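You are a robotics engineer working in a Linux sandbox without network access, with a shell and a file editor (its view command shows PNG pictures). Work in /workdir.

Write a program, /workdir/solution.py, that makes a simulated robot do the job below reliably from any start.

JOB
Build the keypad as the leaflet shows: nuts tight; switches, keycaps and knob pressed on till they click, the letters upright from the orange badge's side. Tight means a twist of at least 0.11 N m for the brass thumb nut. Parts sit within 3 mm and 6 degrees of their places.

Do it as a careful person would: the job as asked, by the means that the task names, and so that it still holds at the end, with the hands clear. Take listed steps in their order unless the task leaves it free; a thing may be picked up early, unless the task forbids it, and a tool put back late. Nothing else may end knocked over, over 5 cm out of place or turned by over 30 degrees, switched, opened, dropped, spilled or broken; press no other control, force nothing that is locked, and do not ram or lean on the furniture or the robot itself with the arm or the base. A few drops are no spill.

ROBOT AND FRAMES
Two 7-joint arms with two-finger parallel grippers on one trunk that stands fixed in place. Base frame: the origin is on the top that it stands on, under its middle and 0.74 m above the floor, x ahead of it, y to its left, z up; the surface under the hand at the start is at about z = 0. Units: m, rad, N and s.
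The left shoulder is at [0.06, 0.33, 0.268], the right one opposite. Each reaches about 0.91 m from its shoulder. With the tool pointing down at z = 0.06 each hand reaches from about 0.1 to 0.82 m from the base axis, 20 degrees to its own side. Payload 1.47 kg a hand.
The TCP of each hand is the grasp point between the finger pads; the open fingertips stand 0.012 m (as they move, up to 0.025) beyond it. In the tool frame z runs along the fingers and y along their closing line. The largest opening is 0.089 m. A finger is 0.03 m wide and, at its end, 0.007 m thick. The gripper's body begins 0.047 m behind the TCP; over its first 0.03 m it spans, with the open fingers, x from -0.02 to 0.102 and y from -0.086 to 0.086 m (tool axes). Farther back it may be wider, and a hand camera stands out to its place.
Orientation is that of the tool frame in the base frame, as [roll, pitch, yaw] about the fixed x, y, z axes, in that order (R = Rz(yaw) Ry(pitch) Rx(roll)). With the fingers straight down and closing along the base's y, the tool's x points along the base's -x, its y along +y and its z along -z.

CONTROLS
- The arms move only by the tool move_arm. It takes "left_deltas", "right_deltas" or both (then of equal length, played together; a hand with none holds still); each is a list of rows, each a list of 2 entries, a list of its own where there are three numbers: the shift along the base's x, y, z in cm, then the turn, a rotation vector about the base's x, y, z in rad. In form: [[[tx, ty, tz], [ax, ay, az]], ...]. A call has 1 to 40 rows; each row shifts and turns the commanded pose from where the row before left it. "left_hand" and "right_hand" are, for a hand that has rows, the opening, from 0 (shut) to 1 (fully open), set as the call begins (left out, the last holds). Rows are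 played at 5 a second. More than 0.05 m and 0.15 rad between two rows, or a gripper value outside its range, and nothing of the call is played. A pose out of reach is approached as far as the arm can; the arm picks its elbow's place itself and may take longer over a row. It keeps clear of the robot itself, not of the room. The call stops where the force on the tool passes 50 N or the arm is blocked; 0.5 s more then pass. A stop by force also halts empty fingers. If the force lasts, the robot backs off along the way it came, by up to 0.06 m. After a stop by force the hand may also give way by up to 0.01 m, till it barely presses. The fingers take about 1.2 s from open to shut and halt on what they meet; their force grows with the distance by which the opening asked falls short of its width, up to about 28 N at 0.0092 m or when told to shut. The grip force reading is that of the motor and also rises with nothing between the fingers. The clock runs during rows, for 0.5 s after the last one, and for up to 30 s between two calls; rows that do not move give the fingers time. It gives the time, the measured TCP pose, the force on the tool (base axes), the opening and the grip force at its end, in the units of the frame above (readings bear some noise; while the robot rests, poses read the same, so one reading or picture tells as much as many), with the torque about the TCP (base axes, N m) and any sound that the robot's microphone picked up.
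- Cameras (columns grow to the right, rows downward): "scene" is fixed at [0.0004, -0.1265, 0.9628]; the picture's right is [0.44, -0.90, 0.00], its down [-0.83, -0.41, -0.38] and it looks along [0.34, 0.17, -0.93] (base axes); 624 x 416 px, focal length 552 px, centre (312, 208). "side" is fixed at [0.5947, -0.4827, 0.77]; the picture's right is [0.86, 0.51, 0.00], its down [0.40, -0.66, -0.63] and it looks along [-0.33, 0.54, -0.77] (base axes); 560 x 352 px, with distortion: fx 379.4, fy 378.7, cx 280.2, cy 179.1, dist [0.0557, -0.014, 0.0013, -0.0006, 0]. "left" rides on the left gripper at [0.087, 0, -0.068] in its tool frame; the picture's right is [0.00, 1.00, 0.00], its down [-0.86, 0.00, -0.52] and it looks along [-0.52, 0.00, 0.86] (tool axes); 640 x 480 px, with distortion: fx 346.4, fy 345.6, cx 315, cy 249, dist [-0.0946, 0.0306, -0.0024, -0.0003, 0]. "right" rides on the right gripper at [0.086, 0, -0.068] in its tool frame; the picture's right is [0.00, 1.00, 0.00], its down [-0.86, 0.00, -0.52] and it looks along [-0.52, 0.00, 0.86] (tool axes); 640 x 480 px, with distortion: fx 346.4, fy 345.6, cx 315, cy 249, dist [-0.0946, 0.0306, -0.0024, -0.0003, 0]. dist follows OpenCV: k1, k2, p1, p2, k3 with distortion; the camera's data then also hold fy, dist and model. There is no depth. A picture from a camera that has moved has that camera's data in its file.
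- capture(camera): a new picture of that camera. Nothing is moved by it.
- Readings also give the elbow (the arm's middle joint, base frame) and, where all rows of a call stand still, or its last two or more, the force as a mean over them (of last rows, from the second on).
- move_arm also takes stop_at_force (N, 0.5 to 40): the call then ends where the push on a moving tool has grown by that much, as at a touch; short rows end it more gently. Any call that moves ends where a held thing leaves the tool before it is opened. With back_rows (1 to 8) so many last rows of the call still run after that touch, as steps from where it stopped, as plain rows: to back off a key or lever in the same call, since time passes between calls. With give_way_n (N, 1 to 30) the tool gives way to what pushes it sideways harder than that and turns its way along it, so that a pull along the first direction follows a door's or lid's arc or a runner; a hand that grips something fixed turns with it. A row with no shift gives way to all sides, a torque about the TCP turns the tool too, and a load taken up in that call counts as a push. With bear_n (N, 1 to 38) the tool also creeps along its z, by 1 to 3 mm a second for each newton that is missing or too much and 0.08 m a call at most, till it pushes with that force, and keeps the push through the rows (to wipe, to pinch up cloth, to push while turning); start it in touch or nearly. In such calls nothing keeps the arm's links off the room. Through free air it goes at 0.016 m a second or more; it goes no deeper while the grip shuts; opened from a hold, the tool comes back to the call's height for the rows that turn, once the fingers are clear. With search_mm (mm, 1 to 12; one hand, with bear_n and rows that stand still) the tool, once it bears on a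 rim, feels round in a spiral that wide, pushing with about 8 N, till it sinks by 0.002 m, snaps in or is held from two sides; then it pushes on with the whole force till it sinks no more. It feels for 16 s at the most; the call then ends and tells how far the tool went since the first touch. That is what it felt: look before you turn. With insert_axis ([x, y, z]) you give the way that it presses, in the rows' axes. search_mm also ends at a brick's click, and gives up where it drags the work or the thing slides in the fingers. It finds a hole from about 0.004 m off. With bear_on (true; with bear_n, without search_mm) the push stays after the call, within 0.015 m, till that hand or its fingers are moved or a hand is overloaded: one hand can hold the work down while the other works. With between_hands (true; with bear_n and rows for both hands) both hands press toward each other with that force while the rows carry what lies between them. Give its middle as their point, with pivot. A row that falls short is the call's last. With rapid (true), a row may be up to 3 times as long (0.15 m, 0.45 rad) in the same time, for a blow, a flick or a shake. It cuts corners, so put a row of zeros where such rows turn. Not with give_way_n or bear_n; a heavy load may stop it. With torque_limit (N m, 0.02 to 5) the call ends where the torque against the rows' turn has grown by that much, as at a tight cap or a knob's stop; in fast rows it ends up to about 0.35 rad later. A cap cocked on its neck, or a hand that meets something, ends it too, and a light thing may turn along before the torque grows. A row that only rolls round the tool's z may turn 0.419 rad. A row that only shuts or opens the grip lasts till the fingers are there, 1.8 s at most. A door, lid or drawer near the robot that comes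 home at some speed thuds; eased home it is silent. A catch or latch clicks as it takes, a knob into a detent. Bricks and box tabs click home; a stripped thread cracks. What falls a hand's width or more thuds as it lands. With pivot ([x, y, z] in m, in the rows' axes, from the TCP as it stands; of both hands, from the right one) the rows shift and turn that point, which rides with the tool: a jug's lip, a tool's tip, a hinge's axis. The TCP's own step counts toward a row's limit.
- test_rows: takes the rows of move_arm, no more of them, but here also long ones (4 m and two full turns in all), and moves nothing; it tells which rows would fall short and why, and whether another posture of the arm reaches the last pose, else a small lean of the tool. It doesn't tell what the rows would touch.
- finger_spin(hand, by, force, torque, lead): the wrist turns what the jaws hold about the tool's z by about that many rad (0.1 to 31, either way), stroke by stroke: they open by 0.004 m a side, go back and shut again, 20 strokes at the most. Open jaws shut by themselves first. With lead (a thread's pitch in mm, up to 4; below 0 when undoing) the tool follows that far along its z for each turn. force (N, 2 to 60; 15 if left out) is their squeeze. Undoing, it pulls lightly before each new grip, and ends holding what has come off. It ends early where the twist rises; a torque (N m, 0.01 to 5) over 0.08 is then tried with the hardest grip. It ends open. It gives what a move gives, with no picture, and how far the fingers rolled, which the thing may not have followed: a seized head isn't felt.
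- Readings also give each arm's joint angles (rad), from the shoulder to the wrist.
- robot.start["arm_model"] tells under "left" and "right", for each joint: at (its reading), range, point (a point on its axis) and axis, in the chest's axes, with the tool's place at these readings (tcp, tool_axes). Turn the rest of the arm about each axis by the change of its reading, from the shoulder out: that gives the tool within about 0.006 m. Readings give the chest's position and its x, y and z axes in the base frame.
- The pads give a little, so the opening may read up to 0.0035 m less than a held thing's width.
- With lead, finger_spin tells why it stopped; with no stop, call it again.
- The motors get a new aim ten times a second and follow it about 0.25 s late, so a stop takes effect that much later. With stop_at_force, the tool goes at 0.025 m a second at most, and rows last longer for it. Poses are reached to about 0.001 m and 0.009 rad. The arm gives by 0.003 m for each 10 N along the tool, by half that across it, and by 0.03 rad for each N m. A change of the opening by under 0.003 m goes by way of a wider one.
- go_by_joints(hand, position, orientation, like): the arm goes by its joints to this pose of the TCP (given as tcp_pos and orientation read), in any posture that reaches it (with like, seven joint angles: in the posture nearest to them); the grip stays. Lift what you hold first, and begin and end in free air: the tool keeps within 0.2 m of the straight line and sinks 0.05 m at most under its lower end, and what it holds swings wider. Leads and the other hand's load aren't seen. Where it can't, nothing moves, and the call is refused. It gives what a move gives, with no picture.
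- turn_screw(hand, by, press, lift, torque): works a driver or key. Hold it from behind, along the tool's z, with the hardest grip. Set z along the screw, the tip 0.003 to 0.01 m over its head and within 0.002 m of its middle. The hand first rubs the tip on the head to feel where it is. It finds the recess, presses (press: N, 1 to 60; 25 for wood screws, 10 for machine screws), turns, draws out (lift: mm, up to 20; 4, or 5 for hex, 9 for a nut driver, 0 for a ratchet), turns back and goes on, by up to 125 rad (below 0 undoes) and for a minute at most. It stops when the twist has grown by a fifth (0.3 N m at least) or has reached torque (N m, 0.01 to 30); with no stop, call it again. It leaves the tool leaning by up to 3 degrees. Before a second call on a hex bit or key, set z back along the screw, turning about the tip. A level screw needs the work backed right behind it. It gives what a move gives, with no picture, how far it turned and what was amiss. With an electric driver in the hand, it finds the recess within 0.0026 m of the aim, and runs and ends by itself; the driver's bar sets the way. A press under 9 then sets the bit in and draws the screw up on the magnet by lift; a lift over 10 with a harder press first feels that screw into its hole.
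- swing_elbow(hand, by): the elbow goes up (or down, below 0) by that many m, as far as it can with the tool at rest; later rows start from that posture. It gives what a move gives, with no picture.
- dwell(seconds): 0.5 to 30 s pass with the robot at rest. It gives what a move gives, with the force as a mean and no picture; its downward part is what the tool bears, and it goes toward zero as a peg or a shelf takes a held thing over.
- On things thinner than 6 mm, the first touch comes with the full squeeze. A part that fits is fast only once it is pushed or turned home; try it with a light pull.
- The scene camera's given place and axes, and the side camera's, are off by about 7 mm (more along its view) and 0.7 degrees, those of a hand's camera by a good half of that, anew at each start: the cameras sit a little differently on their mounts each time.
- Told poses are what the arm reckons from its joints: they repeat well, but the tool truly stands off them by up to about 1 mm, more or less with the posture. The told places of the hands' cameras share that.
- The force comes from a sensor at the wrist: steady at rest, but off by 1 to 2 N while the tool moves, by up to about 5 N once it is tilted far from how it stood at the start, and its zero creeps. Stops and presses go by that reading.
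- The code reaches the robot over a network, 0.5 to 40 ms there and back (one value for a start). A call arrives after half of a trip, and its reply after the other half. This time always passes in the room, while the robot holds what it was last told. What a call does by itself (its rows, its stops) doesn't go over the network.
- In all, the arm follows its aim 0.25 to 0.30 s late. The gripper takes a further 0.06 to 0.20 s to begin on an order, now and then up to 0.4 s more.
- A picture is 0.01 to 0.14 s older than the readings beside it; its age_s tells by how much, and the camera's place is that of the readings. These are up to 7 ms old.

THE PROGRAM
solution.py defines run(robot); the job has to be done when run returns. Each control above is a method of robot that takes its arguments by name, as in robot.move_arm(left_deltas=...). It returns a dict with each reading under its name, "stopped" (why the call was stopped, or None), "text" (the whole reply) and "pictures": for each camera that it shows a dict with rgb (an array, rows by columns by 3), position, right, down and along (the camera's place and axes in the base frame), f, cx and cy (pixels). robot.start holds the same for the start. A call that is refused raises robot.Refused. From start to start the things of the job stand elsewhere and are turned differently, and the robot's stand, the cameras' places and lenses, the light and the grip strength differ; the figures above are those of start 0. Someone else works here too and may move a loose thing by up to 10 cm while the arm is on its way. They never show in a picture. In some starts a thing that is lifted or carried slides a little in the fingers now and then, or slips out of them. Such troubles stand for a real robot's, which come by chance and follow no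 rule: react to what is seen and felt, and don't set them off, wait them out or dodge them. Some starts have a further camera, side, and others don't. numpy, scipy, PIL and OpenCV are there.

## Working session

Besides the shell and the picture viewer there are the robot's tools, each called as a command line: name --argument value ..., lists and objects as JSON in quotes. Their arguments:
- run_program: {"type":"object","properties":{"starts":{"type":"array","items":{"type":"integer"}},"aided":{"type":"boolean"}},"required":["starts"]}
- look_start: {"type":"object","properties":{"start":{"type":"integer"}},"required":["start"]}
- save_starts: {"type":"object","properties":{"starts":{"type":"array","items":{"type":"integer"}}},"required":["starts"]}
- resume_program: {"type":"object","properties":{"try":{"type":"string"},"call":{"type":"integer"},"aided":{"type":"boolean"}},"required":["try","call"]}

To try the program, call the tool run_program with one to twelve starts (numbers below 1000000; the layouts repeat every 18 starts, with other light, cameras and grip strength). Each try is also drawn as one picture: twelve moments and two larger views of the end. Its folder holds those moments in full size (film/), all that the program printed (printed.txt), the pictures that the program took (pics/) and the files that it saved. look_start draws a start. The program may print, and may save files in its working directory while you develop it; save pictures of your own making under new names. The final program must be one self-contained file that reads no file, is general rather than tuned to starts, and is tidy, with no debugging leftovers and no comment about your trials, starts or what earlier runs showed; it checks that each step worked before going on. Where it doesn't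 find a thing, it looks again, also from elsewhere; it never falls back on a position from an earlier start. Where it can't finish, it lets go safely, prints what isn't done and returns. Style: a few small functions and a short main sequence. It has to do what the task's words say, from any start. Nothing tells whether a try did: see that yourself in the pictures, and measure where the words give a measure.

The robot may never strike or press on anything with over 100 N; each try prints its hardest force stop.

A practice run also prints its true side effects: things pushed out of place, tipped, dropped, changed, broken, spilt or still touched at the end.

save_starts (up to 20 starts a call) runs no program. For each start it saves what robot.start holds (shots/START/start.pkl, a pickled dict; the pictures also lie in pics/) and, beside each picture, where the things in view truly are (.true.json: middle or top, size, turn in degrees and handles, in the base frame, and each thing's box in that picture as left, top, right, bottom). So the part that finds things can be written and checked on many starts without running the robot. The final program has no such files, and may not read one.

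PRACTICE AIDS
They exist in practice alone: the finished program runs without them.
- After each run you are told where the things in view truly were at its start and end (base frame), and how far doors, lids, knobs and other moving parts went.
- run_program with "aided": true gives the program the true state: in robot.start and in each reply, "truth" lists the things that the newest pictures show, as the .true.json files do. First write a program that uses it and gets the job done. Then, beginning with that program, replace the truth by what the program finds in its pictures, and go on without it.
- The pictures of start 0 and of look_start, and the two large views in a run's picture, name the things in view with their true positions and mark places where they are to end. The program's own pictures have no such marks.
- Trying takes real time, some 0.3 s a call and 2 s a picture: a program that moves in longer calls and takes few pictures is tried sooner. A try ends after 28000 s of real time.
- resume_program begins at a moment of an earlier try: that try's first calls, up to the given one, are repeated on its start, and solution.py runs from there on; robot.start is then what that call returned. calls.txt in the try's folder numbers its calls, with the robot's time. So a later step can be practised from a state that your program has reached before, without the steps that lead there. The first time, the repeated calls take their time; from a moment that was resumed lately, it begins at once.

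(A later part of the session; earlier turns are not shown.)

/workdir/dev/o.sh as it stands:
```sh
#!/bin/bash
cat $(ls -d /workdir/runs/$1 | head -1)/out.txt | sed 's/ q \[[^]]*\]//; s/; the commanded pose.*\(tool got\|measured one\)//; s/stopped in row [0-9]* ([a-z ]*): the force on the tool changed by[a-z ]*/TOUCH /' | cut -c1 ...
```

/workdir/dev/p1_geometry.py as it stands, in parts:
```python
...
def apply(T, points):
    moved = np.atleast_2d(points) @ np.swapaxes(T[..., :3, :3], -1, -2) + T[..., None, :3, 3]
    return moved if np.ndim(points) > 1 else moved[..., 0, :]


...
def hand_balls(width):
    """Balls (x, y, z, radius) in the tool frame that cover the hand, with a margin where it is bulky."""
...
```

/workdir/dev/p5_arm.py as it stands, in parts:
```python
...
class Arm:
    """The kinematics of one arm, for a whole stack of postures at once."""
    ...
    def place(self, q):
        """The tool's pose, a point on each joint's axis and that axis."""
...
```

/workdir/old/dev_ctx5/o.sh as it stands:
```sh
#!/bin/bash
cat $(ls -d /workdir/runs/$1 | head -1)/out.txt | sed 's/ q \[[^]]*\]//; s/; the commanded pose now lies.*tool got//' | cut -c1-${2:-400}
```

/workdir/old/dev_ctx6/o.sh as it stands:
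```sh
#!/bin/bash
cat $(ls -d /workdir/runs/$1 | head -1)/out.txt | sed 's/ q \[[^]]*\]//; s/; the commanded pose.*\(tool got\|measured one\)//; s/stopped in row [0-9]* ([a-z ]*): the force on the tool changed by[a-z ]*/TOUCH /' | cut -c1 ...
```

```bash
cd /workdir; cat > tmp/x2.py <<'E'
import sys; sys.path.insert(0,'/workdir/dev')
from load import *
start=pickle.load(open('/workdir/shots/0/start.pkl','rb'))
arms={s[0]:Arm(start,s) for s in('left','right')}
print(arms['l'].points*1e3, arms['l'].range.T, arms['l'].at)
rows=[]
for f in sorted(glob.glob('/workdir/runs/02[0-9]_*/out.txt')):
    q={}
    for line in open(f):
        m=re.match(r'    #(\d+) go_by_joints (\w) REFUSED \[(.*?)\] (\[.*?\])',line)
        if m:
            h=m[2]; o='l' if h=='r' else 'r'
            if o in q and h in q: rows.append((0,h,np.array(eval(m[4])),q[o],q[h],f[14:25],m[1]))
            continue
        m=re.match(r'    #(\d+) (\w\w) (\w) .* q (\[.*?\])',line)
        if m:
            h=m[3]; o='l' if h=='r' else 'r'
            if m[2]=='go' and o in q and h in q: rows.append((1,h,np.array(eval(m[4])),q[o],q[h],f[14:25],m[1]))
            q[h]=np.array(eval(m[4]))
def skel(h,q):
    T,p,a=arms[h].place(q[None]); T=T[0]; p=p[0]
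    return dict(col=(p[0]*[1,1,0],p[1]),up=(p[1],p[3]),fore=(p[3],p[5]),wr=(p[5],apply(T,np.array([0,0,-.1]))),hand=(apply(T,np.array([0,0,-.1])),T[:3,3]),cam=(apply(T,np.array([0,0,-.1])),apply(T,np.array([.087,0,-.07]))))
def sd(a,b):
    t=np.linspace(0,1,15)[:,None]; A=a[0]+t*(a[1]-a[0]); B=b[0]+t*(b[1]-b[0]); return norm(A[:,None]-B,axis=2).min()
D=[];names=None
for ok,h,g,qo,qh,f,n in rows:
    A=skel(h,g); B=skel('l' if h=='r' else 'r',qo); B['pole']=(np.array([0,0,.1]),np.array([-.15,0,.7])); B['br']=(np.array([-.1,0,.1]),np.array([.05,0,.1]))
    names=[(a,b) for a in A for b in B if a!='col']
    D.append([sd(A[a],B[b]) for a,b in names])
D=np.array(D)*1e3; ok=np.array([r[0] for r in rows],bool)
lo=D[ok].min(0)
for k,nm in enumerate(names):
    c=(D[~ok,k]<lo[k]).sum()
    if c: print(nm,'min accepted %.0f'%lo[k],'explains',c,'only',((D[~ok]<lo).sum(1)==1)[D[~ok,k]<lo[k]].sum())
un=np.flatnonzero(~ok&~(D<lo).any(1)); print(len(rows),(~ok).sum(),'unexplained',len(un))
for i in un[::max(1,len(un)//12)]:
    k=np.argsort(D[i]-lo)[:2]; print(rows[i][5:],rows[i][1],rows[i][2],[(names[j],round(D[i,j]),round(lo[j])) for j in k])
pickle.dump((rows,D,names),open('/workdir/tmp/refusals.pkl','wb'))
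E
python3 tmp/x2.py
```

```text
[[ 60.1 330.2 267.9]
 [ 60.1 330.2 267.9]
 [ 25.9 359.1 557.5]
 [ 71.9 334.9 565.3]
 [376.5 170.2 506.9]
 [376.5 170.2 506.9]
 [443.1 133.5 409.9]] [[-3.054 -2.025 -3.054 -0.052 -3.054 -1.658 -3.054]
 [ 3.054  2.059  3.054  3.159  3.054  3.107  3.054]] [ 0.702 -0.153 -0.214  2.11  -0.034  1.18  -2.638]
('up', 'col') min accepted 378 explains 25 only 0
('up', 'wr') min accepted 491 explains 36 only 6
('up', 'cam') min accepted 421 explains 2 only 0
('up', 'br') min accepted 208 explains 19 only 0
('fore', 'col') min accepted 137 explains 194 only 0
('fore', 'up') min accepted 137 explains 194 only 0
('fore', 'fore') min accepted 162 explains 25 only 0
('fore', 'wr') min accepted 157 explains 119 only 8
('fore', 'hand') min accepted 150 explains 2 only 0
('fore', 'cam') min accepted 87 explains 4 only 0
('fore', 'pole') min accepted 62 explains 2 only 2
('wr', 'col') min accepted 119 explains 103 only 0
('wr', 'up') min accepted 119 explains 102 only 0
('wr', 'fore') min accepted 162 explains 25 only 0
('wr', 'wr') min accepted 140 explains 49 only 0
('wr', 'hand') min accepted 97 explains 69 only 0
('wr', 'cam') min accepted 87 explains 4 only 0
('hand', 'col') min accepted 133 explains 242 only 101
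('hand', 'up') min accepted 142 explains 6 only 0
('hand', 'fore') min accepted 263 explains 9 only 0
('hand', 'wr') min accepted 148 explains 15 only 0
('hand', 'hand') min accepted 97 explains 69 only 0
('hand', 'cam') min accepted 147 explains 79 only 0
('cam', 'col') min accepted 86 explains 28 only 4
('cam', 'up') min accepted 125 explains 70 only 13
('cam', 'fore') min accepted 261 explains 4 only 0
('cam', 'wr') min accepted 147 explains 10 only 0
('cam', 'cam') min accepted 130 explains 18 only 2
2302 1268 unexplained 796
('020_start36', '177') r [ 1.36  1.02  0.    1.   -0.    1.12 -1.25] [(('up', 'wr'), 492, 491), (('fore', 'col'), 144, 137)]
('020_start38', '214') r [1.42 0.51 0.   1.86 0.   0.77 1.42] [(('hand', 'col'), 136, 133), (('wr', 'col'), 136, 119)]
('020_start38', '307') r [1.4  0.46 0.   1.89 0.   0.79 0.88] [(('hand', 'col'), 149, 133), (('wr', 'col'), 149, 119)]
('020_start38', '401') r [1.42 0.51 0.   1.86 0.   0.77 1.42] [(('hand', 'col'), 136, 133), (('wr', 'col'), 136, 119)]
('020_start39', '441') l [1.45 0.45 0.   1.92 0.   0.77 1.98] [(('hand', 'col'), 136, 133), (('wr', 'col'), 136, 119)]
('020_start39', '539') l [1.43 0.38 0.   1.95 0.   0.81 1.43] [(('hand', 'col'), 150, 133), (('hand', 'up'), 167, 142)]
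('020_start39', '640') l [1.43 0.41 0.   1.91 0.   0.82 2.47] [(('hand', 'col'), 143, 133), (('hand', 'up'), 161, 142)]
('020_start41', '107') l [1.48 0.21 0.   2.06 0.   0.87 0.44] [(('cam', 'up'), 139, 125), (('hand', 'up'), 171, 142)]
('020_start44', '305') r [ 1.47  0.29  0.    2.13 -0.13  0.71 -1.61] [(('hand', 'col'), 175, 133), (('hand', 'up'), 195, 142)]
('020_start44', '421') l [ 1.63  0.3   0.    2.17 -0.    0.66  1.63] [(('wr', 'pole'), 119, 98), (('hand', 'col'), 174, 133)]
('020_start44', '499') l [ 1.63  0.3   0.    2.23 -0.    0.61  1.11] [(('wr', 'pole'), 106, 98), (('fore', 'br'), 207, 186)]
('020_start44', '577') l [ 1.54  0.39  0.    2.1  -0.    0.66 -2.12] [(('hand', 'col'), 157, 133), (('fore', 'br'), 219, 186)]
('020_start47', '478') l [ 1.44  0.42  0.    1.97 -0.39  0.72 -1.55] [(('hand', 'col'), 152, 133), (('wr', 'col'), 152, 119)]
```

```bash
cd /workdir; cat > tmp/x3.py <<'E'
import sys; sys.path.insert(0,'/workdir/dev')
from load import *
start=pickle.load(open('/workdir/shots/0/start.pkl','rb'))
arms={s[0]:Arm(start,s) for s in('left','right')}
rows,D,names=pickle.load(open('/workdir/tmp/refusals.pkl','rb'))
seen=set()
out=[]
for ok,h,g,qo,qh,f,n in rows:
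    T,p,a=arms[h].place(g[None]); T=T[0]; p=p[0]; o='l' if h=='r' else 'r'; c=arms[o].points[0]
    r=norm((T[:3,3]-c)[:2])
    key=(ok,h,tuple((T[:3,3]*100).round()),round(g[6]*2))
    if r<0.235 and key not in seen:
        seen.add(key)
        B=hand_balls(0.089); P=apply(T,B[:,:3]); gap=(norm((P-c)[:,:2],axis=1)-B[:,3]); i=gap.argmin()
        rel=np.degrees(np.arctan2(*(apply(inv(T),c)[[1,0]])))
        out.append((round(gap[i]*1e3),ok,h,f[-2:],n,(T[:3,3]*1e3).round().tolist(),'r',round(r*1e3),'dir',round(rel),'z',round(P[i,2]*1e3),'wrist',round(norm((p[5]-c)[:2])*1e3),'o',qo[:2].tolist()))
out.sort(key=lambda o:o[0])
import collections
H=collections.Counter((o[0]//10*10,o[1]) for o in out); print(sorted(H.items()))
for o in [o for o in out if o[1]][:12]: print(*o)
for o in [o for o in out if not o[1]][-22:]: print(*o)
E
python3 tmp/x3.py
```

```text
[((40, 0), 3), ((50, 0), 40), ((60, 0), 42), ((60, 1), 6), ((70, 0), 50), ((70, 1), 15), ((80, 0), 48), ((80, 1), 17), ((90, 0), 30), ((90, 1), 21), ((100, 0), 21), ((100, 1), 10), ((110, 0), 8), ((110, 1), 12), ((120, 0), 7), ((120, 1), 10), ((130, 0), 1), ((130, 1), 8), ((140, 1), 4), ((150, 0), 1), ((150, 1), 3), ((160, 0), 1), ((160, 1), 1)]
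60 1 l 46 186 [185.0, -378.0, 105.0] r 134 dir -39 z 185 wrist 115 o [-0.5, -0.87]
61 1 r 38 314 [184.0, 213.0, 74.0] r 171 dir 14 z 155 wrist 223 o [-0.5, -0.86]
65 1 l 39 463 [159.0, -181.0, 71.0] r 179 dir 4 z 151 wrist 240 o [-0.49, -0.87]
68 1 r 38 417 [188.0, 207.0, 58.0] r 178 dir 14 z 139 wrist 229 o [-0.5, -0.86]
69 1 l 39 345 [205.0, -258.0, 83.0] r 161 dir -88 z 146 wrist 195 o [-0.48, -0.87]
69 1 l 39 409 [159.0, -175.0, 58.0] r 184 dir 2 z 138 wrist 245 o [-0.49, -0.87]
70 1 r 38 199 [183.0, 198.0, 60.0] r 180 dir -13 z 141 wrist 231 o [-0.5, -0.86]
70 1 r 38 223 [188.0, 204.0, 57.0] r 179 dir 15 z 137 wrist 228 o [-0.5, -0.86]
70 1 r 38 338 [190.0, 206.0, 58.0] r 180 dir 14 z 138 wrist 228 o [-0.5, -0.86]
70 1 l 46 534 [254.0, -387.0, 121.0] r 202 dir 160 z 347 wrist 133 o [-0.5, -0.87]
71 1 r 38 262 [181.0, 194.0, 57.0] r 182 dir -13 z 137 wrist 232 o [-0.5, -0.86]
73 1 l 46 508 [260.0, -373.0, 118.0] r 204 dir -161 z 343 wrist 112 o [-0.5, -0.87]
108 0 l 46 92 [231.0, -364.0, 122.0] r 174 dir -49 z 202 wrist 157 o [-0.5, -0.87]
108 0 l 46 164 [231.0, -364.0, 126.0] r 174 dir -49 z 206 wrist 157 o [-0.5, -0.87]
108 0 l 47 447 [126.0, -168.0, 53.0] r 174 dir -158 z 153 wrist 244 o [-0.48, -0.87]
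109 0 r 36 148 [258.0, 358.0, 50.0] r 200 dir -98 z 135 wrist 183 o [-0.48, -0.87]
110 0 l 46 131 [220.0, -380.0, 108.0] r 167 dir 38 z 214 wrist 208 o [-0.5, -0.87]
111 0 l 41 86 [75.0, -139.0, 172.0] r 192 dir -116 z 234 wrist 268 o [-0.49, -0.87]
113 0 l 41 134 [99.0, -157.0, 79.0] r 177 dir -149 z 180 wrist 253 o [-0.49, -0.87]
113 0 l 44 397 [80.0, -145.0, 46.0] r 185 dir -54 z 131 wrist 259 o [-0.48, -0.87]
114 0 l 47 448 [99.0, -156.0, 53.0] r 178 dir 133 z 115 wrist 252 o [-0.48, -0.87]
115 0 l 44 488 [37.0, -146.0, 63.0] r 185 dir 52 z 125 wrist 260 o [-0.48, -0.87]
117 0 r 36 147 [266.0, 359.0, 61.0] r 208 dir 82 z 146 wrist 189 o [-0.48, -0.87]
119 0 l 46 168 [258.0, -332.0, 97.0] r 198 dir -119 z 182 wrist 190 o [-0.5, -0.87]
120 0 l 44 368 [32.0, -142.0, 50.0] r 190 dir 52 z 112 wrist 265 o [-0.48, -0.87]
120 0 l 46 491 [259.0, -333.0, 94.0] r 198 dir -120 z 179 wrist 190 o [-0.5, -0.87]
121 0 l 41 38 [108.0, -148.0, 136.0] r 188 dir 165 z 236 wrist 261 o [-0.49, -0.87]
125 0 l 41 36 [114.0, -151.0, 133.0] r 187 dir 137 z 233 wrist 256 o [-0.49, -0.87]
126 0 l 46 498 [263.0, -325.0, 212.0] r 203 dir -121 z 297 wrist 197 o [-0.5, -0.87]
127 0 l 46 543 [263.0, -325.0, 111.0] r 203 dir -122 z 195 wrist 197 o [-0.5, -0.87]
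129 0 l 41 59 [112.0, -141.0, 149.0] r 196 dir 166 z 249 wrist 268 o [-0.49, -0.87]
132 0 r 36 146 [275.0, 363.0, 56.0] r 217 dir -68 z 140 wrist 196 o [-0.48, -0.87]
154 0 l 46 145 [278.0, -347.0, 91.0] r 218 dir -145 z 192 wrist 202 o [-0.5, -0.87]
161 0 l 46 490 [285.0, -346.0, 105.0] r 225 dir -146 z 205 wrist 208 o [-0.5, -0.87]
```

```bash
cd /workdir; python3 - <<'E'
import cv2, numpy as np
a=cv2.imread('runs/020_start44/film/10_%s'%[f for f in __import__('os').listdir('runs/020_start44/film') if f.startswith('10_')][0][3:]); print(a.shape)
b=cv2.imread('runs/020_start39/film/'+[f for f in __import__('os').listdir('runs/020_start39/film') if f.startswith('11_')][0])
cv2.imwrite('tmp/a.png',np.hstack([a,b]))
E
```

```text
(400, 640, 3)
```

View /workdir/tmp/a.png

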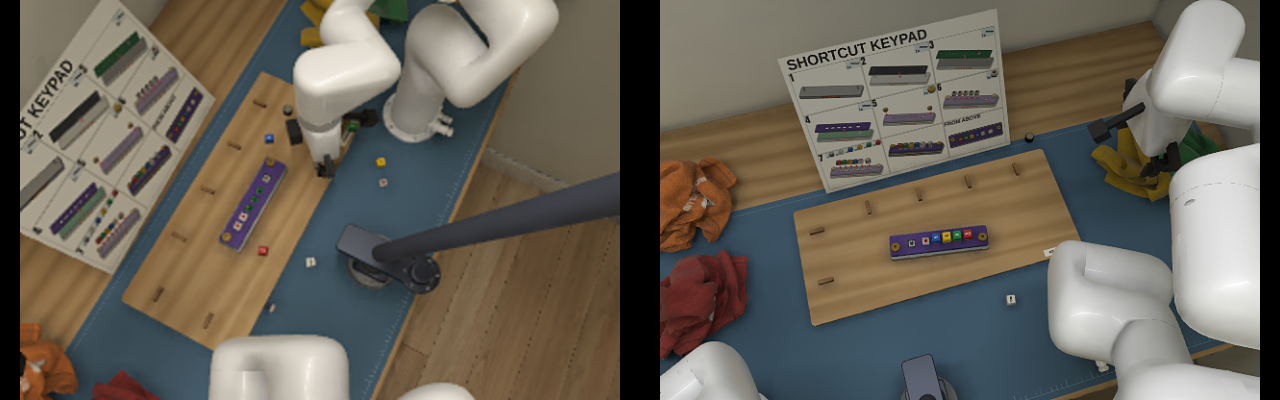

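```bash
cd /workdir; dev/o.sh 020_start37 250 | sed 's/ t [0-9]*\/[0-9]*\/[0-9]*//; s/ Tz [-0-9.]*//' | awk '/SURVEY/{p=1} p' | head -42 | cut -c1-210
```

```text
 SURVEY base(270,-22) foam(412,120) circuit(412,-100) plate(334,288) white(294,-294) red(193,-156) switch(255,-300) green(258,78) knob(131,15) blue(256,-210) nut(148,194) switch(181,273) switch(324,-159) yellow
    #32 go r [272.9 -26.2 125.7] y-180 l-0  F[-0.2 -0.2  0. ] w 89.0  
    #34 go r [271.9 -17.9 125.9] y-60 l-0  F[-0.5 -0.2  0. ] w 89.0  
  inspect base pic 9 share 0.72 col 1.70 [271.5 -21.6   8.5] yaw -159.5 tilt 0.2 ERR [ 0.5  0.5 -0.2] dy -0.5 true tilt 0
 SHIFT base [271.5 -21.6   8.5] yaw -159.5 tilt 0.2
    #36 go r [271.6 -21.3  82. ] y21 l0  F[-0.2 -0.4  0. ] w 89.0  
 GRASP base right hold [-0.  -0.  23.7] w 51
  follow base pic 10 share 0.77 moved [-0.1  0.5 -0. ] [-0.  -0.   0.1] ERR [ 0.8 -0.  -0.2] dy -0.4 true tilt 0
    #38 mo r [272.  -22.6  51.6] y21 l0 _hand=0.657 F[-0.2 -0.2  0.2] w 58.9  
    #39 mo r [272.5 -22.3  32. ] y21 l0 force=4 F[-0.2  0.  -0.1] w 58.9  
  follow base pic 11 share 0.78 moved [ 0.1 -0.4 -0.2] [ 0.1  0.2 -0.2] ERR [ 0.5  0.4 -0.4] dy -0.6 true tilt 0
    #41 mo r [271.7 -21.5  32.2] y21 l0 _hand=0.443 F[-1.8  1.8  1.1] w 51.8  
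    #42 mo r [272.1 -22.1  82.2] y21 l0 force=18 F[-0.3 -0.3 -8.3] w 51.8  
    #43 go r [329.8   0.9  81.2] y-270 l0  F[-0.5 -0.3 -8.3] w 51.8  
    #44 mo r [329.7  -0.3  51. ] y-270 l0  F[-0.3 -0.3 -8.3] w 51.8  
    #45 mo r [329.2  -0.1  32.4] y-270 l0 force=3 F[-0.4  0.  -8.1] w 51.8 TOUCH 
    #46 mo r [330.4   1.2  32.8] y-270 l0 _hand=0.661 F[-0.3 -0.3 -0.1] w 58.9  
    #47 mo r [330.    0.9  82.5] y-270 l0 force=18 F[-0.2 -0.2 -0.2] w 58.9  
    #48 mo r [330.    0.9  82.5] y-270 l0 _hand=1.0 F[-0.2 -0.3 -0.3] w 89.0  
    #49 go r [326.3  -2.  126. ] y-270 l0  F[-0.3 -0.3 -0.1] w 89.0  
    #51 go r [334.4  -1.7 125.6] y-150 l0  F[-0.3 -0.4 -0.1] w 89.0  
  inspect base pic 13 share 0.75 col 1.71 [330.   -0.1   8.4] yaw -89.8 tilt 0.3 ERR [ 0.   1.  -0.3] dy 0.2 true tilt 0
    #53 go r [ 269.3 -440.4  270. ] y-225 l-0  F[-0.3 -0.2  0.1] w 89.0  
    #54 go l [421.9 124.3 124.4] y-150 l-0  F[ 0.2  0.5 -0.2] w 89.0  
    #56 go l [411.6 109.3 124.5] y90 l0  F[ 0.2 -0.1  0.2] w 89.0  
  inspect foam pic 15 share 0.78 col 1.51 [413.4 121.   16.2] yaw -90.0 tilt 0.4 ERR [ 0.4  1.  -1.3] dy 0.0 true tilt 0
    #58 go l [413.5 121.5  87.7] y-270 l0  F[-0.1 -0.1 -0.1] w 89.0  
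 GRASP foam left hold [-0.  -0.  21.5] w 42
  follow foam pic 16 share 0.98 moved [ 1.3 -0.5  0.4] [ 0.   0.3 -0.1] ERR [-0.1 -0.3 -0.9] dy -0.1 true tilt 0
    #60 mo l [413.4 119.6  58.6] y-270 l0 _hand=0.551 F[0.  0.3 0. ] w 48.6  
    #61 mo l [413.  120.1  38.6] y-270 l0 force=4 F[ 0.1 -0.2 -0.6] w 48.6  
  follow foam pic 17 share 0.93 moved [-0.1 -0.1  0.3] [-0.   0.1 -0. ] ERR [-0.3 -0.2 -0.6] dy -0.1 true tilt 0
    #63 mo l [413.1 120.   38.7] y-270 l0 _hand=0.439 F[-0.1 -0.3  0.1] w 41.9  
    #64 mo l [412.7 120.1  88. ] y-270 l0 force=18 F[ 0.2  0.4 -0.2] w 41.9  
    #65 go l [329.7   0.3  93.4] y-270 l0  F[-0.2 -0.3  0. ] w 41.9  
    #66 mo l [280.    0.7  93.4] y-270 l0  F[ 0.2  0.1 -0.3] w 41.9  
  bring foam pic 18 share 1.00 moved [-0.2  0.1  0.7] [ 0.7  0.1 -0. ] ERR [ 0.1 -0.5 -0.1] dy 0.2 true tilt 2
    #68 mo l [380.6   0.9  92.8] y-270 l0  F[-0.1 -0.4 -0.3] w 41.9  
  bring foam pic 19 share 0.95 moved [-0.2  0.1  0.8] [0.3 0.1 0. ] ERR [-0.3 -0.3  0.4] dy 0.1 true tilt 2
  bring base pic 19 share 0.92 moved [ 1.1 -0.1  0.2] [-0.  -0.  -0.1] ERR [-0.  -0.1 -0.2] dy 0.1 true tilt 0
    #70 mo l [329.7  -0.3  92.4] y-270 l0  F[ 0.  -0.3 -0.5] w 41.9  
    #71 mo l [330.4  -1.   60.7] y-270 l0  F[-0.5 -0.1  0.3] w 41.9  
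```

```bash
cd /workdir; dev/o.sh 020_start37 330 | sed 's/ t [0-9]*\/[0-9]*\/[0-9]*//' | awk '/STEP nut/{p=1} p' | grep -v ' go ' | head -90 | cut -c1-200 | tail -72
```

```text
    #150 mo r [336.7  86.2  56.3] y-169 l1 _hand=0.0 F[-0.2  0.  -0.3] Tz 0.01 w 17.6  
    #151 mo r [336.4  86.1  56.3] y-174 l1  F[-0.7 -1.5  1.1] Tz 0.18 w 17.6  
 FASTEN screw_on gap 10.2 -> -1.3 True
    #152 mo r [336.4  86.1  56.1] y-174 l1 _hand=0.277 F[-0.3 -0.3  0. ] Tz 0.02 w 25.0  
    #153 mo r [336.5  86.  106.4] y-174 l1 force=18 F[-0.3 -0.1 -0.4] Tz 0.01 w 25.0  
    #154 mo r [336.5  86.  106.2] y-174 l1 _hand=1.0 F[-0.3 -0.3 -0.2] Tz 0.01 w 89.0  
  confirm nut pic 40 share 0.88 moved [-0.2 -0.1  0.2] [-0.2  0.5 -0. ] ERR [0.1 0.4 0.4] dy 0.0 true tilt 0
== STEP nut call 155 t 730
    #156 go_by_joints r REFUSED [124.2 175.4  48.5] [1.44, 0.4, 0.0, 2.08, 0.0, 0.66, 0.92] it found no way there; nothing moved
    #159 go_by_joints r REFUSED [129.6 218.1  48.5] [1.44, 0.51, 0.0, 1.89, 0.0, 0.73, 2.49] it found no way there; nothing moved
  inspect nut pic 42 share 0.85 col 0.78 [146.5 194.5  -0.1] yaw 47.8 tilt 0.0 ERR [-0.5  0.5 -0.8] dy 0.0 true tilt 0
    #162 go_by_joints r REFUSED [146.5 194.5  77.8] [1.41, 0.4, 0.0, 1.98, 0.0, 0.77, -1.52] it found no way there; nothing moved
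    #163 go_by_joints r REFUSED [146.5 194.5  77.8] [1.41, 0.4, 0.0, 1.98, 0.0, 0.77, -1.52] it found no way there; nothing moved
    #164 go_by_joints r REFUSED [146.5 194.5  77.8] [1.41, 0.4, 0.0, 1.98, 0.0, 0.77, -2.05] it found no way there; nothing moved
    #165 go_by_joints r REFUSED [146.5 194.5  77.8] [1.41, 0.4, 0.0, 1.98, 0.0, 0.77, -2.05] it found no way there; nothing moved
    #166 go_by_joints r REFUSED [146.5 194.5  77.8] [1.41, 0.4, 0.0, 1.98, 0.0, 0.77, -1.0] it found no way there; nothing moved
    #167 go_by_joints r REFUSED [146.5 194.5  77.8] [1.41, 0.4, 0.0, 1.98, 0.0, 0.77, -1.0] it found no way there; nothing moved
    #168 go_by_joints r REFUSED [146.5 194.5  77.8] [1.41, 0.4, 0.0, 1.98, 0.0, 0.77, -2.57] it found no way there; nothing moved
    #169 go_by_joints r REFUSED [146.5 194.5  77.8] [1.41, 0.4, 0.0, 1.98, 0.0, 0.77, -2.57] it found no way there; nothing moved
 SHIFT nut [146.5 194.5  -0.1] yaw 47.8 tilt 0.0
    #170 go_by_joints r REFUSED [142.9 195.2  76.9] [1.44, 0.41, 0.0, 1.97, -0.12, 0.78, -1.4] it found no way there; nothing moved
    #171 go_by_joints r REFUSED [147.8 194.2  77.4] [1.43, 0.4, 0.0, 1.97, -0.12, 0.78, -1.41] it found no way there; nothing moved
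    #172 go_by_joints r REFUSED [138.  196.3  76.5] [1.45, 0.41, 0.0, 1.97, -0.12, 0.78, -1.39] it found no way there; nothing moved
    #173 go_by_joints r REFUSED [152.7 193.1  77.8] [1.42, 0.4, 0.0, 1.97, -0.12, 0.78, -1.42] it found no way there; nothing moved
 GRASP nut right hold [-0.5 -0.  27.2] w 18
  follow nut pic 43 share 0.80 moved [-0.1 -0.2 -0. ] [-0.  -0.   0.6] ERR [-0.4  0.3 -0.8] dy 0.0 true tilt 0
    #176 mo r [150.3 194.2  47.2] y-12 l5 _hand=0.278 F[-0.3 -0.3 -0.3] Tz 0.01 w 25.0  
    #177 mo r [148.1 194.8  27.1] y-12 l5 force=4 F[-0.1 -0.2  0.1] Tz 0.01 w 25.0  
  follow nut pic 44 share 0.90 moved [ 0.3 -0.3  0. ] [-0. -0. -0.] ERR [-0.1  0.3 -0.8] dy 0.0 true tilt 0
    #179 mo r [148.3 194.6  27.1] y-11 l5 _hand=0.064 F[-0.2 -0.1 -0.2] Tz 0.01 w 17.3  
    #180 mo r [150.4 193.5  77.2] y-11 l5 force=18 F[-0.3 -0.2 -0.6] Tz 0.0 w 17.3  
    #182 mo r [253.4   0.3  55.3] y0 l5  F[-0.4 -0.2 -0.2] Tz 0.02 w 17.3  
    #183 mo r [251.5   0.1  35.1] y0 l5 force=3 F[ 0.1 -0.1  0.2] Tz 0.01 w 17.3 TOUCH 
    #184 mo r [251.4   0.1  35.1] y0 l5 _hand=0.273 F[-0.2 -0.2 -0.2] Tz 0.01 w 25.0  
    #185 mo r [253.    0.5  85.2] y0 l5 force=18 F[-0.2 -0.2 -0.2] Tz 0.0 w 25.0  
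    #186 mo r [253.1   0.5  85. ] y0 l5 _hand=1.0 F[-0.3 -0.3 -0.3] Tz 0.0 w 89.0  
  inspect nut pic 46 share 0.81 col 0.99 [248.8  -0.1   8. ] yaw 59.6 tilt 0.0 ERR [-0.2 -0.1 -0.7] dy 0.0 true tilt 0
 GRASP nut right hold [-0.  -0.  27.9] w 18
  follow nut pic 47 share 0.79 moved [ 0.2 -0.3 -0. ] [-0.   0.  -0.1] ERR [ 0.2 -0.1 -0.7] dy 0.0 true tilt 0
    #193 mo r [250.2   0.2  55.9] y-120 l-0 _hand=0.278 F[ 0.   0.1 -0.8] Tz 0.02 w 24.3  
    #194 mo r [250.2  -0.   35.8] y-120 l-0 force=4 F[-0.1 -0.3 -0.2] Tz 0.02 w 24.3  
  follow nut pic 48 share 0.90 moved [-0.4  0.1  0. ] [-0.  0.  0.] ERR [-0.1 -0.3 -0.7] dy 0.0 true tilt 0
    #196 mo r [250.2   0.1  35.9] y-120 l-0 _hand=0.064 F[-0.2 -0.3  0. ] Tz 0.02 w 17.3  
    #197 mo r [250.2   0.1  86.2] y-120 l-0 force=18 F[ 0.  -0.2 -0.2] Tz 0.01 w 17.3  
  bring nut pic 49 share 0.94 moved [-0.   0.   0.1] [-0.1  0.4  0. ] ERR [-0.4 -0.2 -0. ] dy 0.0 true tilt 0
  bring base pic 49 share 0.80 moved [ 0.  -0.2 -0.1] [-0.1 -0.  -0.1] ERR [ 0.3  0.2 -0.3] dy 0.2 true tilt 0
    #200 mo r [337.6 -87.4 107.5] y-120 l0  F[ 0.  -0.4 -0.4] Tz 0.01 w 17.3  
    #201 mo r [338.  -87.2  66.7] y-120 l0  F[ 0.  -0.2 -0.3] Tz 0.02 w 17.3  
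    #202 mo r [337.7 -87.2  61.8] y-120 l0 force=4 F[-0.3 -0.2  0. ] Tz 0.03 w 17.3 TOUCH 
    #203 fi r [336.8 -88.2  59.2] y70 l-0 by=25 force=15 orque=0.15 lead=0.8 F[-0.3 -0.3 -0.2] Tz 0.02 w 27.5  ['fingers rolled: 18.675', 'strokes: 7']
    #204 fi r [336.4 -88.1  56. ] y69 l0 by=25 force=15 orque=0.15 lead=0.8 F[ 0.   0.  -0.3] Tz 0.02 w 27.5  ['fingers rolled: 15.708', 'strokes: 6']
    #205 fi r [334.9 -88.2  54.6] y-226 l0 by=25 force=15 orque=0.15 lead=0.8 F[-0.1 -0.3 -0.2] Tz 0.02 w 27.5 the twist at the wrist rose to the torque asked for ['fingers rolled: 2.339', 'strokes: 3
    #206 mo r [334.9 -88.2  54.6] y-226 l0 _hand=0.0 F[ 0.1  0.1 -0.1] Tz 0.01 w 17.6  
    #207 mo r [334.5 -88.2  54.6] y-231 l-0  F[-1.5 -0.4  0.7] Tz 0.24 w 17.6  
 FASTEN screw_on gap 9.5 -> -2.6 True
    #208 mo r [335.3 -88.2  54.7] y-231 l-0 _hand=0.277 F[-0.1 -0.5 -0.1] Tz 0.02 w 24.3  
    #209 mo r [335.2 -88.1 105.1] y-231 l-0 force=18 F[-0.2 -0.3 -0.2] Tz 0.02 w 24.3  
    #210 mo r [335.1 -88.  105.1] y-231 l-0 _hand=1.0 F[-0.2 -0.2 -0.2] Tz 0.02 w 89.0  
  confirm nut pic 50 share 0.83 moved [ 1.2 -1.9  2. ] [1.5 0.7 0.1] ERR [ 1.5 -1.1  1.9] dy 0.0 true tilt 0
  inspect nut pic 52 share 0.79 col 0.65 [334.  -88.2  28.8] yaw -0.1 tilt 0.1 ERR [ 0.1 -0.2 -0.9] dy 0.0 true tilt 0
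Trying again: the nut does not sit in its place.
  inspect nut pic 54 share 0.79 col 0.63 [334.3 -88.1  29.3] yaw 74.8 tilt 0.1 ERR [ 0.3 -0.1 -0.4] dy 0.0 true tilt 0
 GRASP nut right hold [-0.  -0.  27.9] w 18
  follow nut pic 55 share 0.85 moved [-0.2  0.1 -0. ] [ 0.  -0.  -0.1] ERR [ 0.1 -0.2 -0.4] dy 0.0 true tilt 0
    #222 mo r [334.9 -87.8  77.4] y-165 l-0 _hand=0.278 F[-0.1 -0.2  0.2] Tz 0.02 w 24.3  
    #223 mo r [334.4 -88.   57.2] y-165 l-0 force=4 F[-0.1 -0.1  0. ] Tz 0.0 w 24.3  
  follow nut pic 56 share 0.91 moved [0.1 0.2 0. ] [ 0.   0.  -0.3] ERR [-0.1 -0.1 -0.3] dy 0.0 true tilt 0
    #225 mo r [334.2 -88.   57.1] y-165 l-0 _hand=0.064 F[-0.3 -0.2  0. ] Tz 0.02 w 17.3  
    #226 mo r [334.3 -88.1 108. ] y-165 l-0 force=18 F[-0.4  1.3 -7. ] Tz 0.02 w 18.2  
Trying again: the right arm was stopped: stopped (right hand): the held thing left the tool.
    #229 mo r [250.5 -10.   55.6] y-150 l0  F[-0.3 -0.2  0. ] Tz 0.01 w 5.1  
    #230 mo r [250.5  -9.7  33.7] y-150 l0 force=3 F[ 0.  -0.3 -0.2] Tz 0.02 w 5.1  
```

```bash
cd /workdir; f() { sed 's/ t [0-9]*\/[0-9]*\/[0-9]*//; s/by=25 force=15 orque=0.15 lead=0.8//; s/the twist at the wrist rose to the torque asked for/TWIST/; s/fingers rolled: //; s/strokes: //' | cut -c1-${1:-170}; }; for s in 41 47; do echo "## $s"; dev/o.sh 020_start$s 400 | grep -B19 -A14 'did not come tight' | grep -v ' go ' | f; done; echo; cat runs/020_*/out.txt | grep -E '^    #[0-9]* fi' | sed 's/ q \[[^]]*\]//' | f 200 | awk '{print $2,$3,$4,$5,$6,$7,$(NF-3),$(NF-2),$(NF-1),$NF}' | sed 's/^fi //' | tr -d "'" | paste - - | cut -c1-170 | head -30
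```

```text
## 41
  bring nut pic 61 share 0.87 moved [-0.  -0.   0.1] [-0.  -0.5 -0. ] ERR [-0.4 -0.4  0.8] dy 0.0 true tilt 0
  bring base pic 61 share 0.81 moved [-0.7 -1.5  0.1] [-0.   0.2 -0.2] ERR [-0.3 -0.7 -0. ] dy -0.0 true tilt 0
    #324 mo r [377.2 246.2 100.3] y-120 l1  F[-0.3 -0.6 -0.1] Tz 0.0 w 18.1  
    #325 mo r [376.8 245.9  58.7] y-120 l0  F[-0.1 -0.2 -0.4] Tz 0.01 w 18.1  
    #326 mo r [377.6 245.5  59.9] y-120 l0  F[ 0.  -0.5  0.1] Tz 0.0 w 18.1  
    #327 mo r [376.8 245.6  60.5] y-120 l1  F[ 0.2  0.  -0.2] Tz 0.0 w 18.1  
    #328 mo r [377.6 245.5  54.9] y-120 l0 force=4 F[ 0.6 -0.9  0.5] Tz -0.01 w 18.1 TOUCH 
    #329 fi r [377.1 245.1  50.2] y69 l-1  F[-0.2 -0.6 -0.3] Tz 0.01 w 27.8  ['18.675', '7']
    #330 fi r [376.7 245.4  47.4] y-172 l1  F[-0.1 -0.5 -0.2] Tz 0.0 w 27.8 TWIST ['13.858', '8']
    #331 mo r [376.7 245.6  47.4] y-172 l1 _hand=0.0 F[-0.4 -0.2  0. ] Tz 0.02 w 18.1  
    #332 mo r [376.7 245.6  47.4] y-178 l0  F[ 0.1  0.5 -0.2] Tz 0.0 w 18.1  
    #333 mo r [376.7 245.6  47.4] y-184 l1  F[-0.3  0.2 -0.1] Tz 0.01 w 18.1  
    #334 mo r [376.7 245.6  47.3] y-190 l0  F[ 0.1 -0.2  0.2] Tz 0.02 w 18.1  
    #335 mo r [376.7 245.6  47.3] y-195 l0  F[-0.6 -1.   0.3] Tz -0.01 w 18.1  
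    #336 mo r [376.7 245.6  47.2] y-201 l0  F[ 0.5  0.4 -0.1] Tz 0.01 w 18.1  
    #337 mo r [376.8 245.7  47.2] y-207 l0  F[ 0.3 -0.1 -0.2] Tz -0.01 w 18.1  
    #338 mo r [376.9 245.3  47.2] y-212 l0  F[-0.3 -1.9  0.3] Tz 0.06 w 18.1  
    #339 mo r [376.6 245.7  47.8] y-212 l1 _hand=0.282 F[-0.5 -0.2 -0.1] Tz 0.0 w 24.8  
    #340 mo r [376.6 245.9  97.3] y-212 l1 force=18 F[ 0.2 -0.2 -0.3] Tz 0.0 w 24.8  
Trying again: the nut did not come tight.
    #341 mo r [376.5 245.5  97.6] y-212 l1 _hand=1.0 F[ 0.  -0.2 -0.3] Tz 0.0 w 88.4  
  inspect nut pic 63 share 0.80 col 0.55 [377.3 245.2  22.2] yaw 7.8 tilt 0.0 ERR [0.3 0.2 0.5] dy 0.0 true tilt 0
 GRASP nut right hold [ 0.   0.  27.9] w 18
  follow nut pic 64 share 0.81 moved [ 0.4 -0.2 -0. ] [-0. -0.  0.] ERR [ 0.7 -0.   0.5] dy 0.0 true tilt 0
    #348 mo r [377.8 245.2  69.8] y68 l0 _hand=0.278 F[-0.2 -0.5  0. ] Tz 0.0 w 24.4  
    #349 mo r [377.8 245.1  49.6] y68 l0 force=4 F[-0.1 -0.6 -0.4] Tz 0.0 w 24.4  
  follow nut pic 65 share 0.86 moved [-0.3  0.3  0. ] [ 0. -0.  0.] ERR [0.4 0.3 0.5] dy 0.0 true tilt 0
    #351 mo r [377.3 245.3  49.6] y68 l-0 _hand=0.064 F[-0.6  0.  -0.6] Tz 0.0 w 17.8  
    #352 mo r [377.3 245.3  49.6] y68 l-0 force=4 F[-0.9 -1.3  1.8] Tz 0.01 w 17.8  
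    #353 fi r [377.5 244.9  48.9] y-203 l-0  F[ 0.2 -0.2  0. ] Tz 0.0 w 27.8 TWIST ['2.321', '3']
    #354 mo r [377.5 244.9  48.9] y-203 l-0 _hand=0.0 F[ 0.2  0.  -0.5] Tz 0.0 w 17.0  
## 47
  bring nut pic 45 share 0.86 moved [-0.  -0.1  0.3] [-0.1 -0.7  0. ] ERR [ 0.3 -0.2 -0.3] dy 0.0 true tilt 0
  bring base pic 45 share 0.89 moved [-0.8  0.5  0. ] [ 0.  -0.  -0.1] ERR [-0.5 -0.7 -0.4] dy -0.3 true tilt 0
    #168 mo r [291.8 -14.7 106.7] y88 l1  F[-0.5 -0.2 -0.5] Tz 0.0 w 17.6  
    #169 mo r [292.3 -14.5  66.7] y88 l1  F[-0.5 -0.1 -0.1] Tz 0.01 w 17.6  
    #170 mo r [291.9 -15.   66.6] y87 l1  F[-0.5 -0.1 -0.3] Tz 0.01 w 17.6  
    #171 mo r [291.9 -14.9  60.8] y87 l1 force=4 F[-0.5  0.   0.1] Tz 0.02 w 17.6 TOUCH 
    #172 fi r [291.2 -14.4  58.6] y77 l1  F[-0.5 -0.3 -0.3] Tz 0.0 w 27.6  ['15.882', '6']
    #173 fi r [291.2 -13.9  55.3] y86 l0  F[-0.3 -0.6 -0.4] Tz -0.01 w 27.6  ['15.533', '6']
    #174 fi r [291.1 -14.2  54.7] y-109 l-0  F[-0.5 -0.6 -0.2] Tz 0.0 w 26.8 TWIST ['3.526', '5']
    #175 mo r [291.3 -14.3  54.9] y-109 l-0 _hand=0.0 F[ 0.2 -0.7  0.2] Tz 0.01 w 17.6  
    #176 mo r [291.3 -14.3  54.9] y-115 l-0  F[-0.4 -0.9  0.5] Tz 0.0 w 17.6  
    #177 mo r [291.2 -14.3  54.9] y-121 l-0  F[-0.4 -0.6  0. ] Tz 0.0 w 17.6  
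    #178 mo r [291.2 -14.3  54.9] y-126 l-0  F[-0.2 -0.1 -0.4] Tz -0.01 w 17.6  
    #179 mo r [291.2 -14.2  54.9] y-132 l-0  F[-0.7 -0.9  0. ] Tz 0.0 w 17.6  
    #180 mo r [291.1 -14.2  54.9] y-138 l-0  F[-0.4 -0.2 -0.4] Tz 0.01 w 17.6  
    #181 mo r [291.1 -14.2  54.9] y-144 l-0  F[-0.7 -0.2 -0.1] Tz -0.01 w 17.6  
    #182 mo r [291.1 -14.2  54.8] y-150 l-0  F[-0.6 -0.6 -0.1] Tz 0.02 w 17.6  
    #183 mo r [291.1 -14.3  54.8] y-150 l-0 _hand=0.277 F[-0.2 -0.4 -0.4] Tz 0.0 w 24.4  
    #184 mo r [290.8 -14.5 105.7] y-150 l-0 force=18 F[-0.2 -0.6 -0.5] Tz 0.0 w 24.8  
Trying again: the nut did not come tight.
    #185 mo r [290.8 -14.6 104.8] y-150 l-0 _hand=1.0 F[-0.2 -0.6 -0.5] Tz 0.0 w 88.8  
  inspect nut pic 47 share 0.84 col 0.63 [291.3 -14.2  29.2] yaw -21.6 tilt 0.0 ERR [ 0.3 -0.2 -0.5] dy 0.0 true tilt 0
 GRASP nut right hold [-0.  -0.  27.9] w 18
  follow nut pic 48 share 0.76 moved [0. 0. 0.] [0.  0.  0.2] ERR [ 0.3 -0.2 -0.4] dy 0.0 true tilt 0
    #192 mo r [291.2 -14.8  77.3] y-261 l-0 _hand=0.278 F[-0.3 -0.7 -0.3] Tz 0.0 w 25.2  
    #193 mo r [291.  -14.8  56.9] y-261 l-0 force=4 F[-0.5 -0.5 -0.1] Tz 0.0 w 25.2  
  follow nut pic 49 share 0.95 moved [-0.4  0.4  0. ] [ 0.   0.  -0.2] ERR [ 0.1  0.3 -0.4] dy 0.0 true tilt 0
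    #195 mo r [291.1 -14.8  57.1] y-262 l-0 _hand=0.064 F[-0.3 -0.6  0.1] Tz -0.01 w 17.2  
    #196 mo r [291.1 -14.8  57.1] y-261 l-0 force=4 F[ 0.  -0.5  0. ] Tz 0.02 w 17.2  
    #197 fi r [291.4 -15.3  56.4] y-68 l-0  F[-0.4 -0.5 -0.2] Tz 0.0 w 27.6 TWIST ['0.541', '2']
    #198 mo r [291.4 -15.3  56.4] y-68 l-0 _hand=0.0 F[-0.5 -0.6  0.1] Tz 0.02 w 17.2  

l [322.2 136.7 59.3] y-10 w 27.5 [17.453, 7]	l [321.4 136.8 56.4] y-11 w 27.5 [15.708, 6]
l [321.9 136.9 55.4] y-192 27.5 TWIST [4.049, 4]	r [336.3 86.1 59.3] y40 w 27.5 [18.151, 7]
r [336.7 86.1 56.8] y39 w 27.5 [15.708, 6]	r [336.7 86.2 56.3] y-169 27.5 TWIST [3.211, 4]
r [336.8 -88.2 59.2] y70 w 27.5 [18.675, 7]	r [336.4 -88.1 56. ] w 27.5 [15.708, 6]
r [334.9 -88.2 54.6] y-226 27.5 TWIST [2.339, 3]	l [321. 136.7 55.6] y-10 w 26.2 [21.118, 7]
l [320.7 137.1 54.5] y-262 w 26.2 [12.339, 8]	l [320.2 136.9 54.8] y-97 46.7 TWIST [2.583, 6]
r [321.9 -35.5 59.8] y80 w 27.5 [19.024, 7]	r [321.7 -35.9 57. ] w 27.5 [15.708, 6]
r [321.2 -36.2 55.7] y-195 27.5 TWIST [2.321, 3]	l [ 273.4 -185. 58.8] w 27.6 [21.118, 7]
l [ 273.1 -185.1 56.9] 27.6 TWIST [15.359, 7]	l [301.6 -11. 60.5] y-20 w 27.6 [21.118, 7]
l [300.5 -11.2 58.7] y-71 w 27.6 [16.581, 6]	l [299.6 -11.1 58.8] y58 27.6 TWIST [4.957, 4]
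r [203.4 246.9 50.2] y-260 w 27.4 [15.533, 6]	r [203.5 246. 47.4] y-250 w 27.4 [11.345, 7]
r [203.5 245.8 47.3] y-209 26.3 TWIST [6.877, 8]	r [377.1 245.1 50.2] y69 w 27.8 [18.675, 7]
r [376.7 245.4 47.4] y-172 27.8 TWIST [13.858, 8]	r [377.5 244.9 48.9] y-203 27.8 TWIST [2.321, 3]
r [321.5 36.4 59.1] y69 w 27.5 [17.628, 7]	r [321.7 36.7 57. ] w 27.5 [15.533, 6]
r [321.5 36.6 56. ] 27.5 TWIST [4.049, 4]	r [ 321.2 -137.6 57.8] w 27.5 [20.071, 7]
r [ 320.5 -137.7 55.6] w 27.5 [15.708, 6]	r [ 320.7 -137.3 55.5] 27.5 TWIST [1.431, 3]
r [357.1 25.5 59.9] y66 w 27.5 [21.118, 7]	r [357.7 25.6 58.3] y35 w 27.5 [16.232, 6]
r [358.2 25.2 57.7] y-216 27.5 TWIST [4.957, 4]	r [ 315.3 -143.3 57.9] w 27.5 [20.42, 7]
r [ 316.2 -143. 55.7] w 27.5 [15.708, 6]	r [ 316.2 -142.7 56. 27.5 TWIST [3.857, 4]
l [272.1 87.1 60.3] y-30 w 27.5 [18.85, 7]	l [271.5 87.2 58.2] y-20 w 27.5 [15.533, 6]
l [271.7 87.2 56.9] y49 27.5 TWIST [5.428, 4]	r [270.9 -87. 58.4] y80 w 27.5 [21.118, 7]
r [270.3 -87.1 56.8] y-255 27.5 TWIST [15.708, 7]	r [ 285.1 -187.8 58.6] w 27.6 [18.326, 7]
r [ 285.1 -187.7 56.2] w 27.6 [15.708, 6]	r [ 285.5 -187.5 55.4] 27.6 TWIST [3.194, 4]
r [291.2 -14.4 58.6] y77 w 27.6 [15.882, 6]	r [291.2 -13.9 55.3] y86 w 27.6 [15.533, 6]
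r [291.1 -14.2 54.7] y-109 26.8 TWIST [3.526, 5]	r [291.4 -15.3 56.4] y-68 27.6 TWIST [0.541, 2]
```

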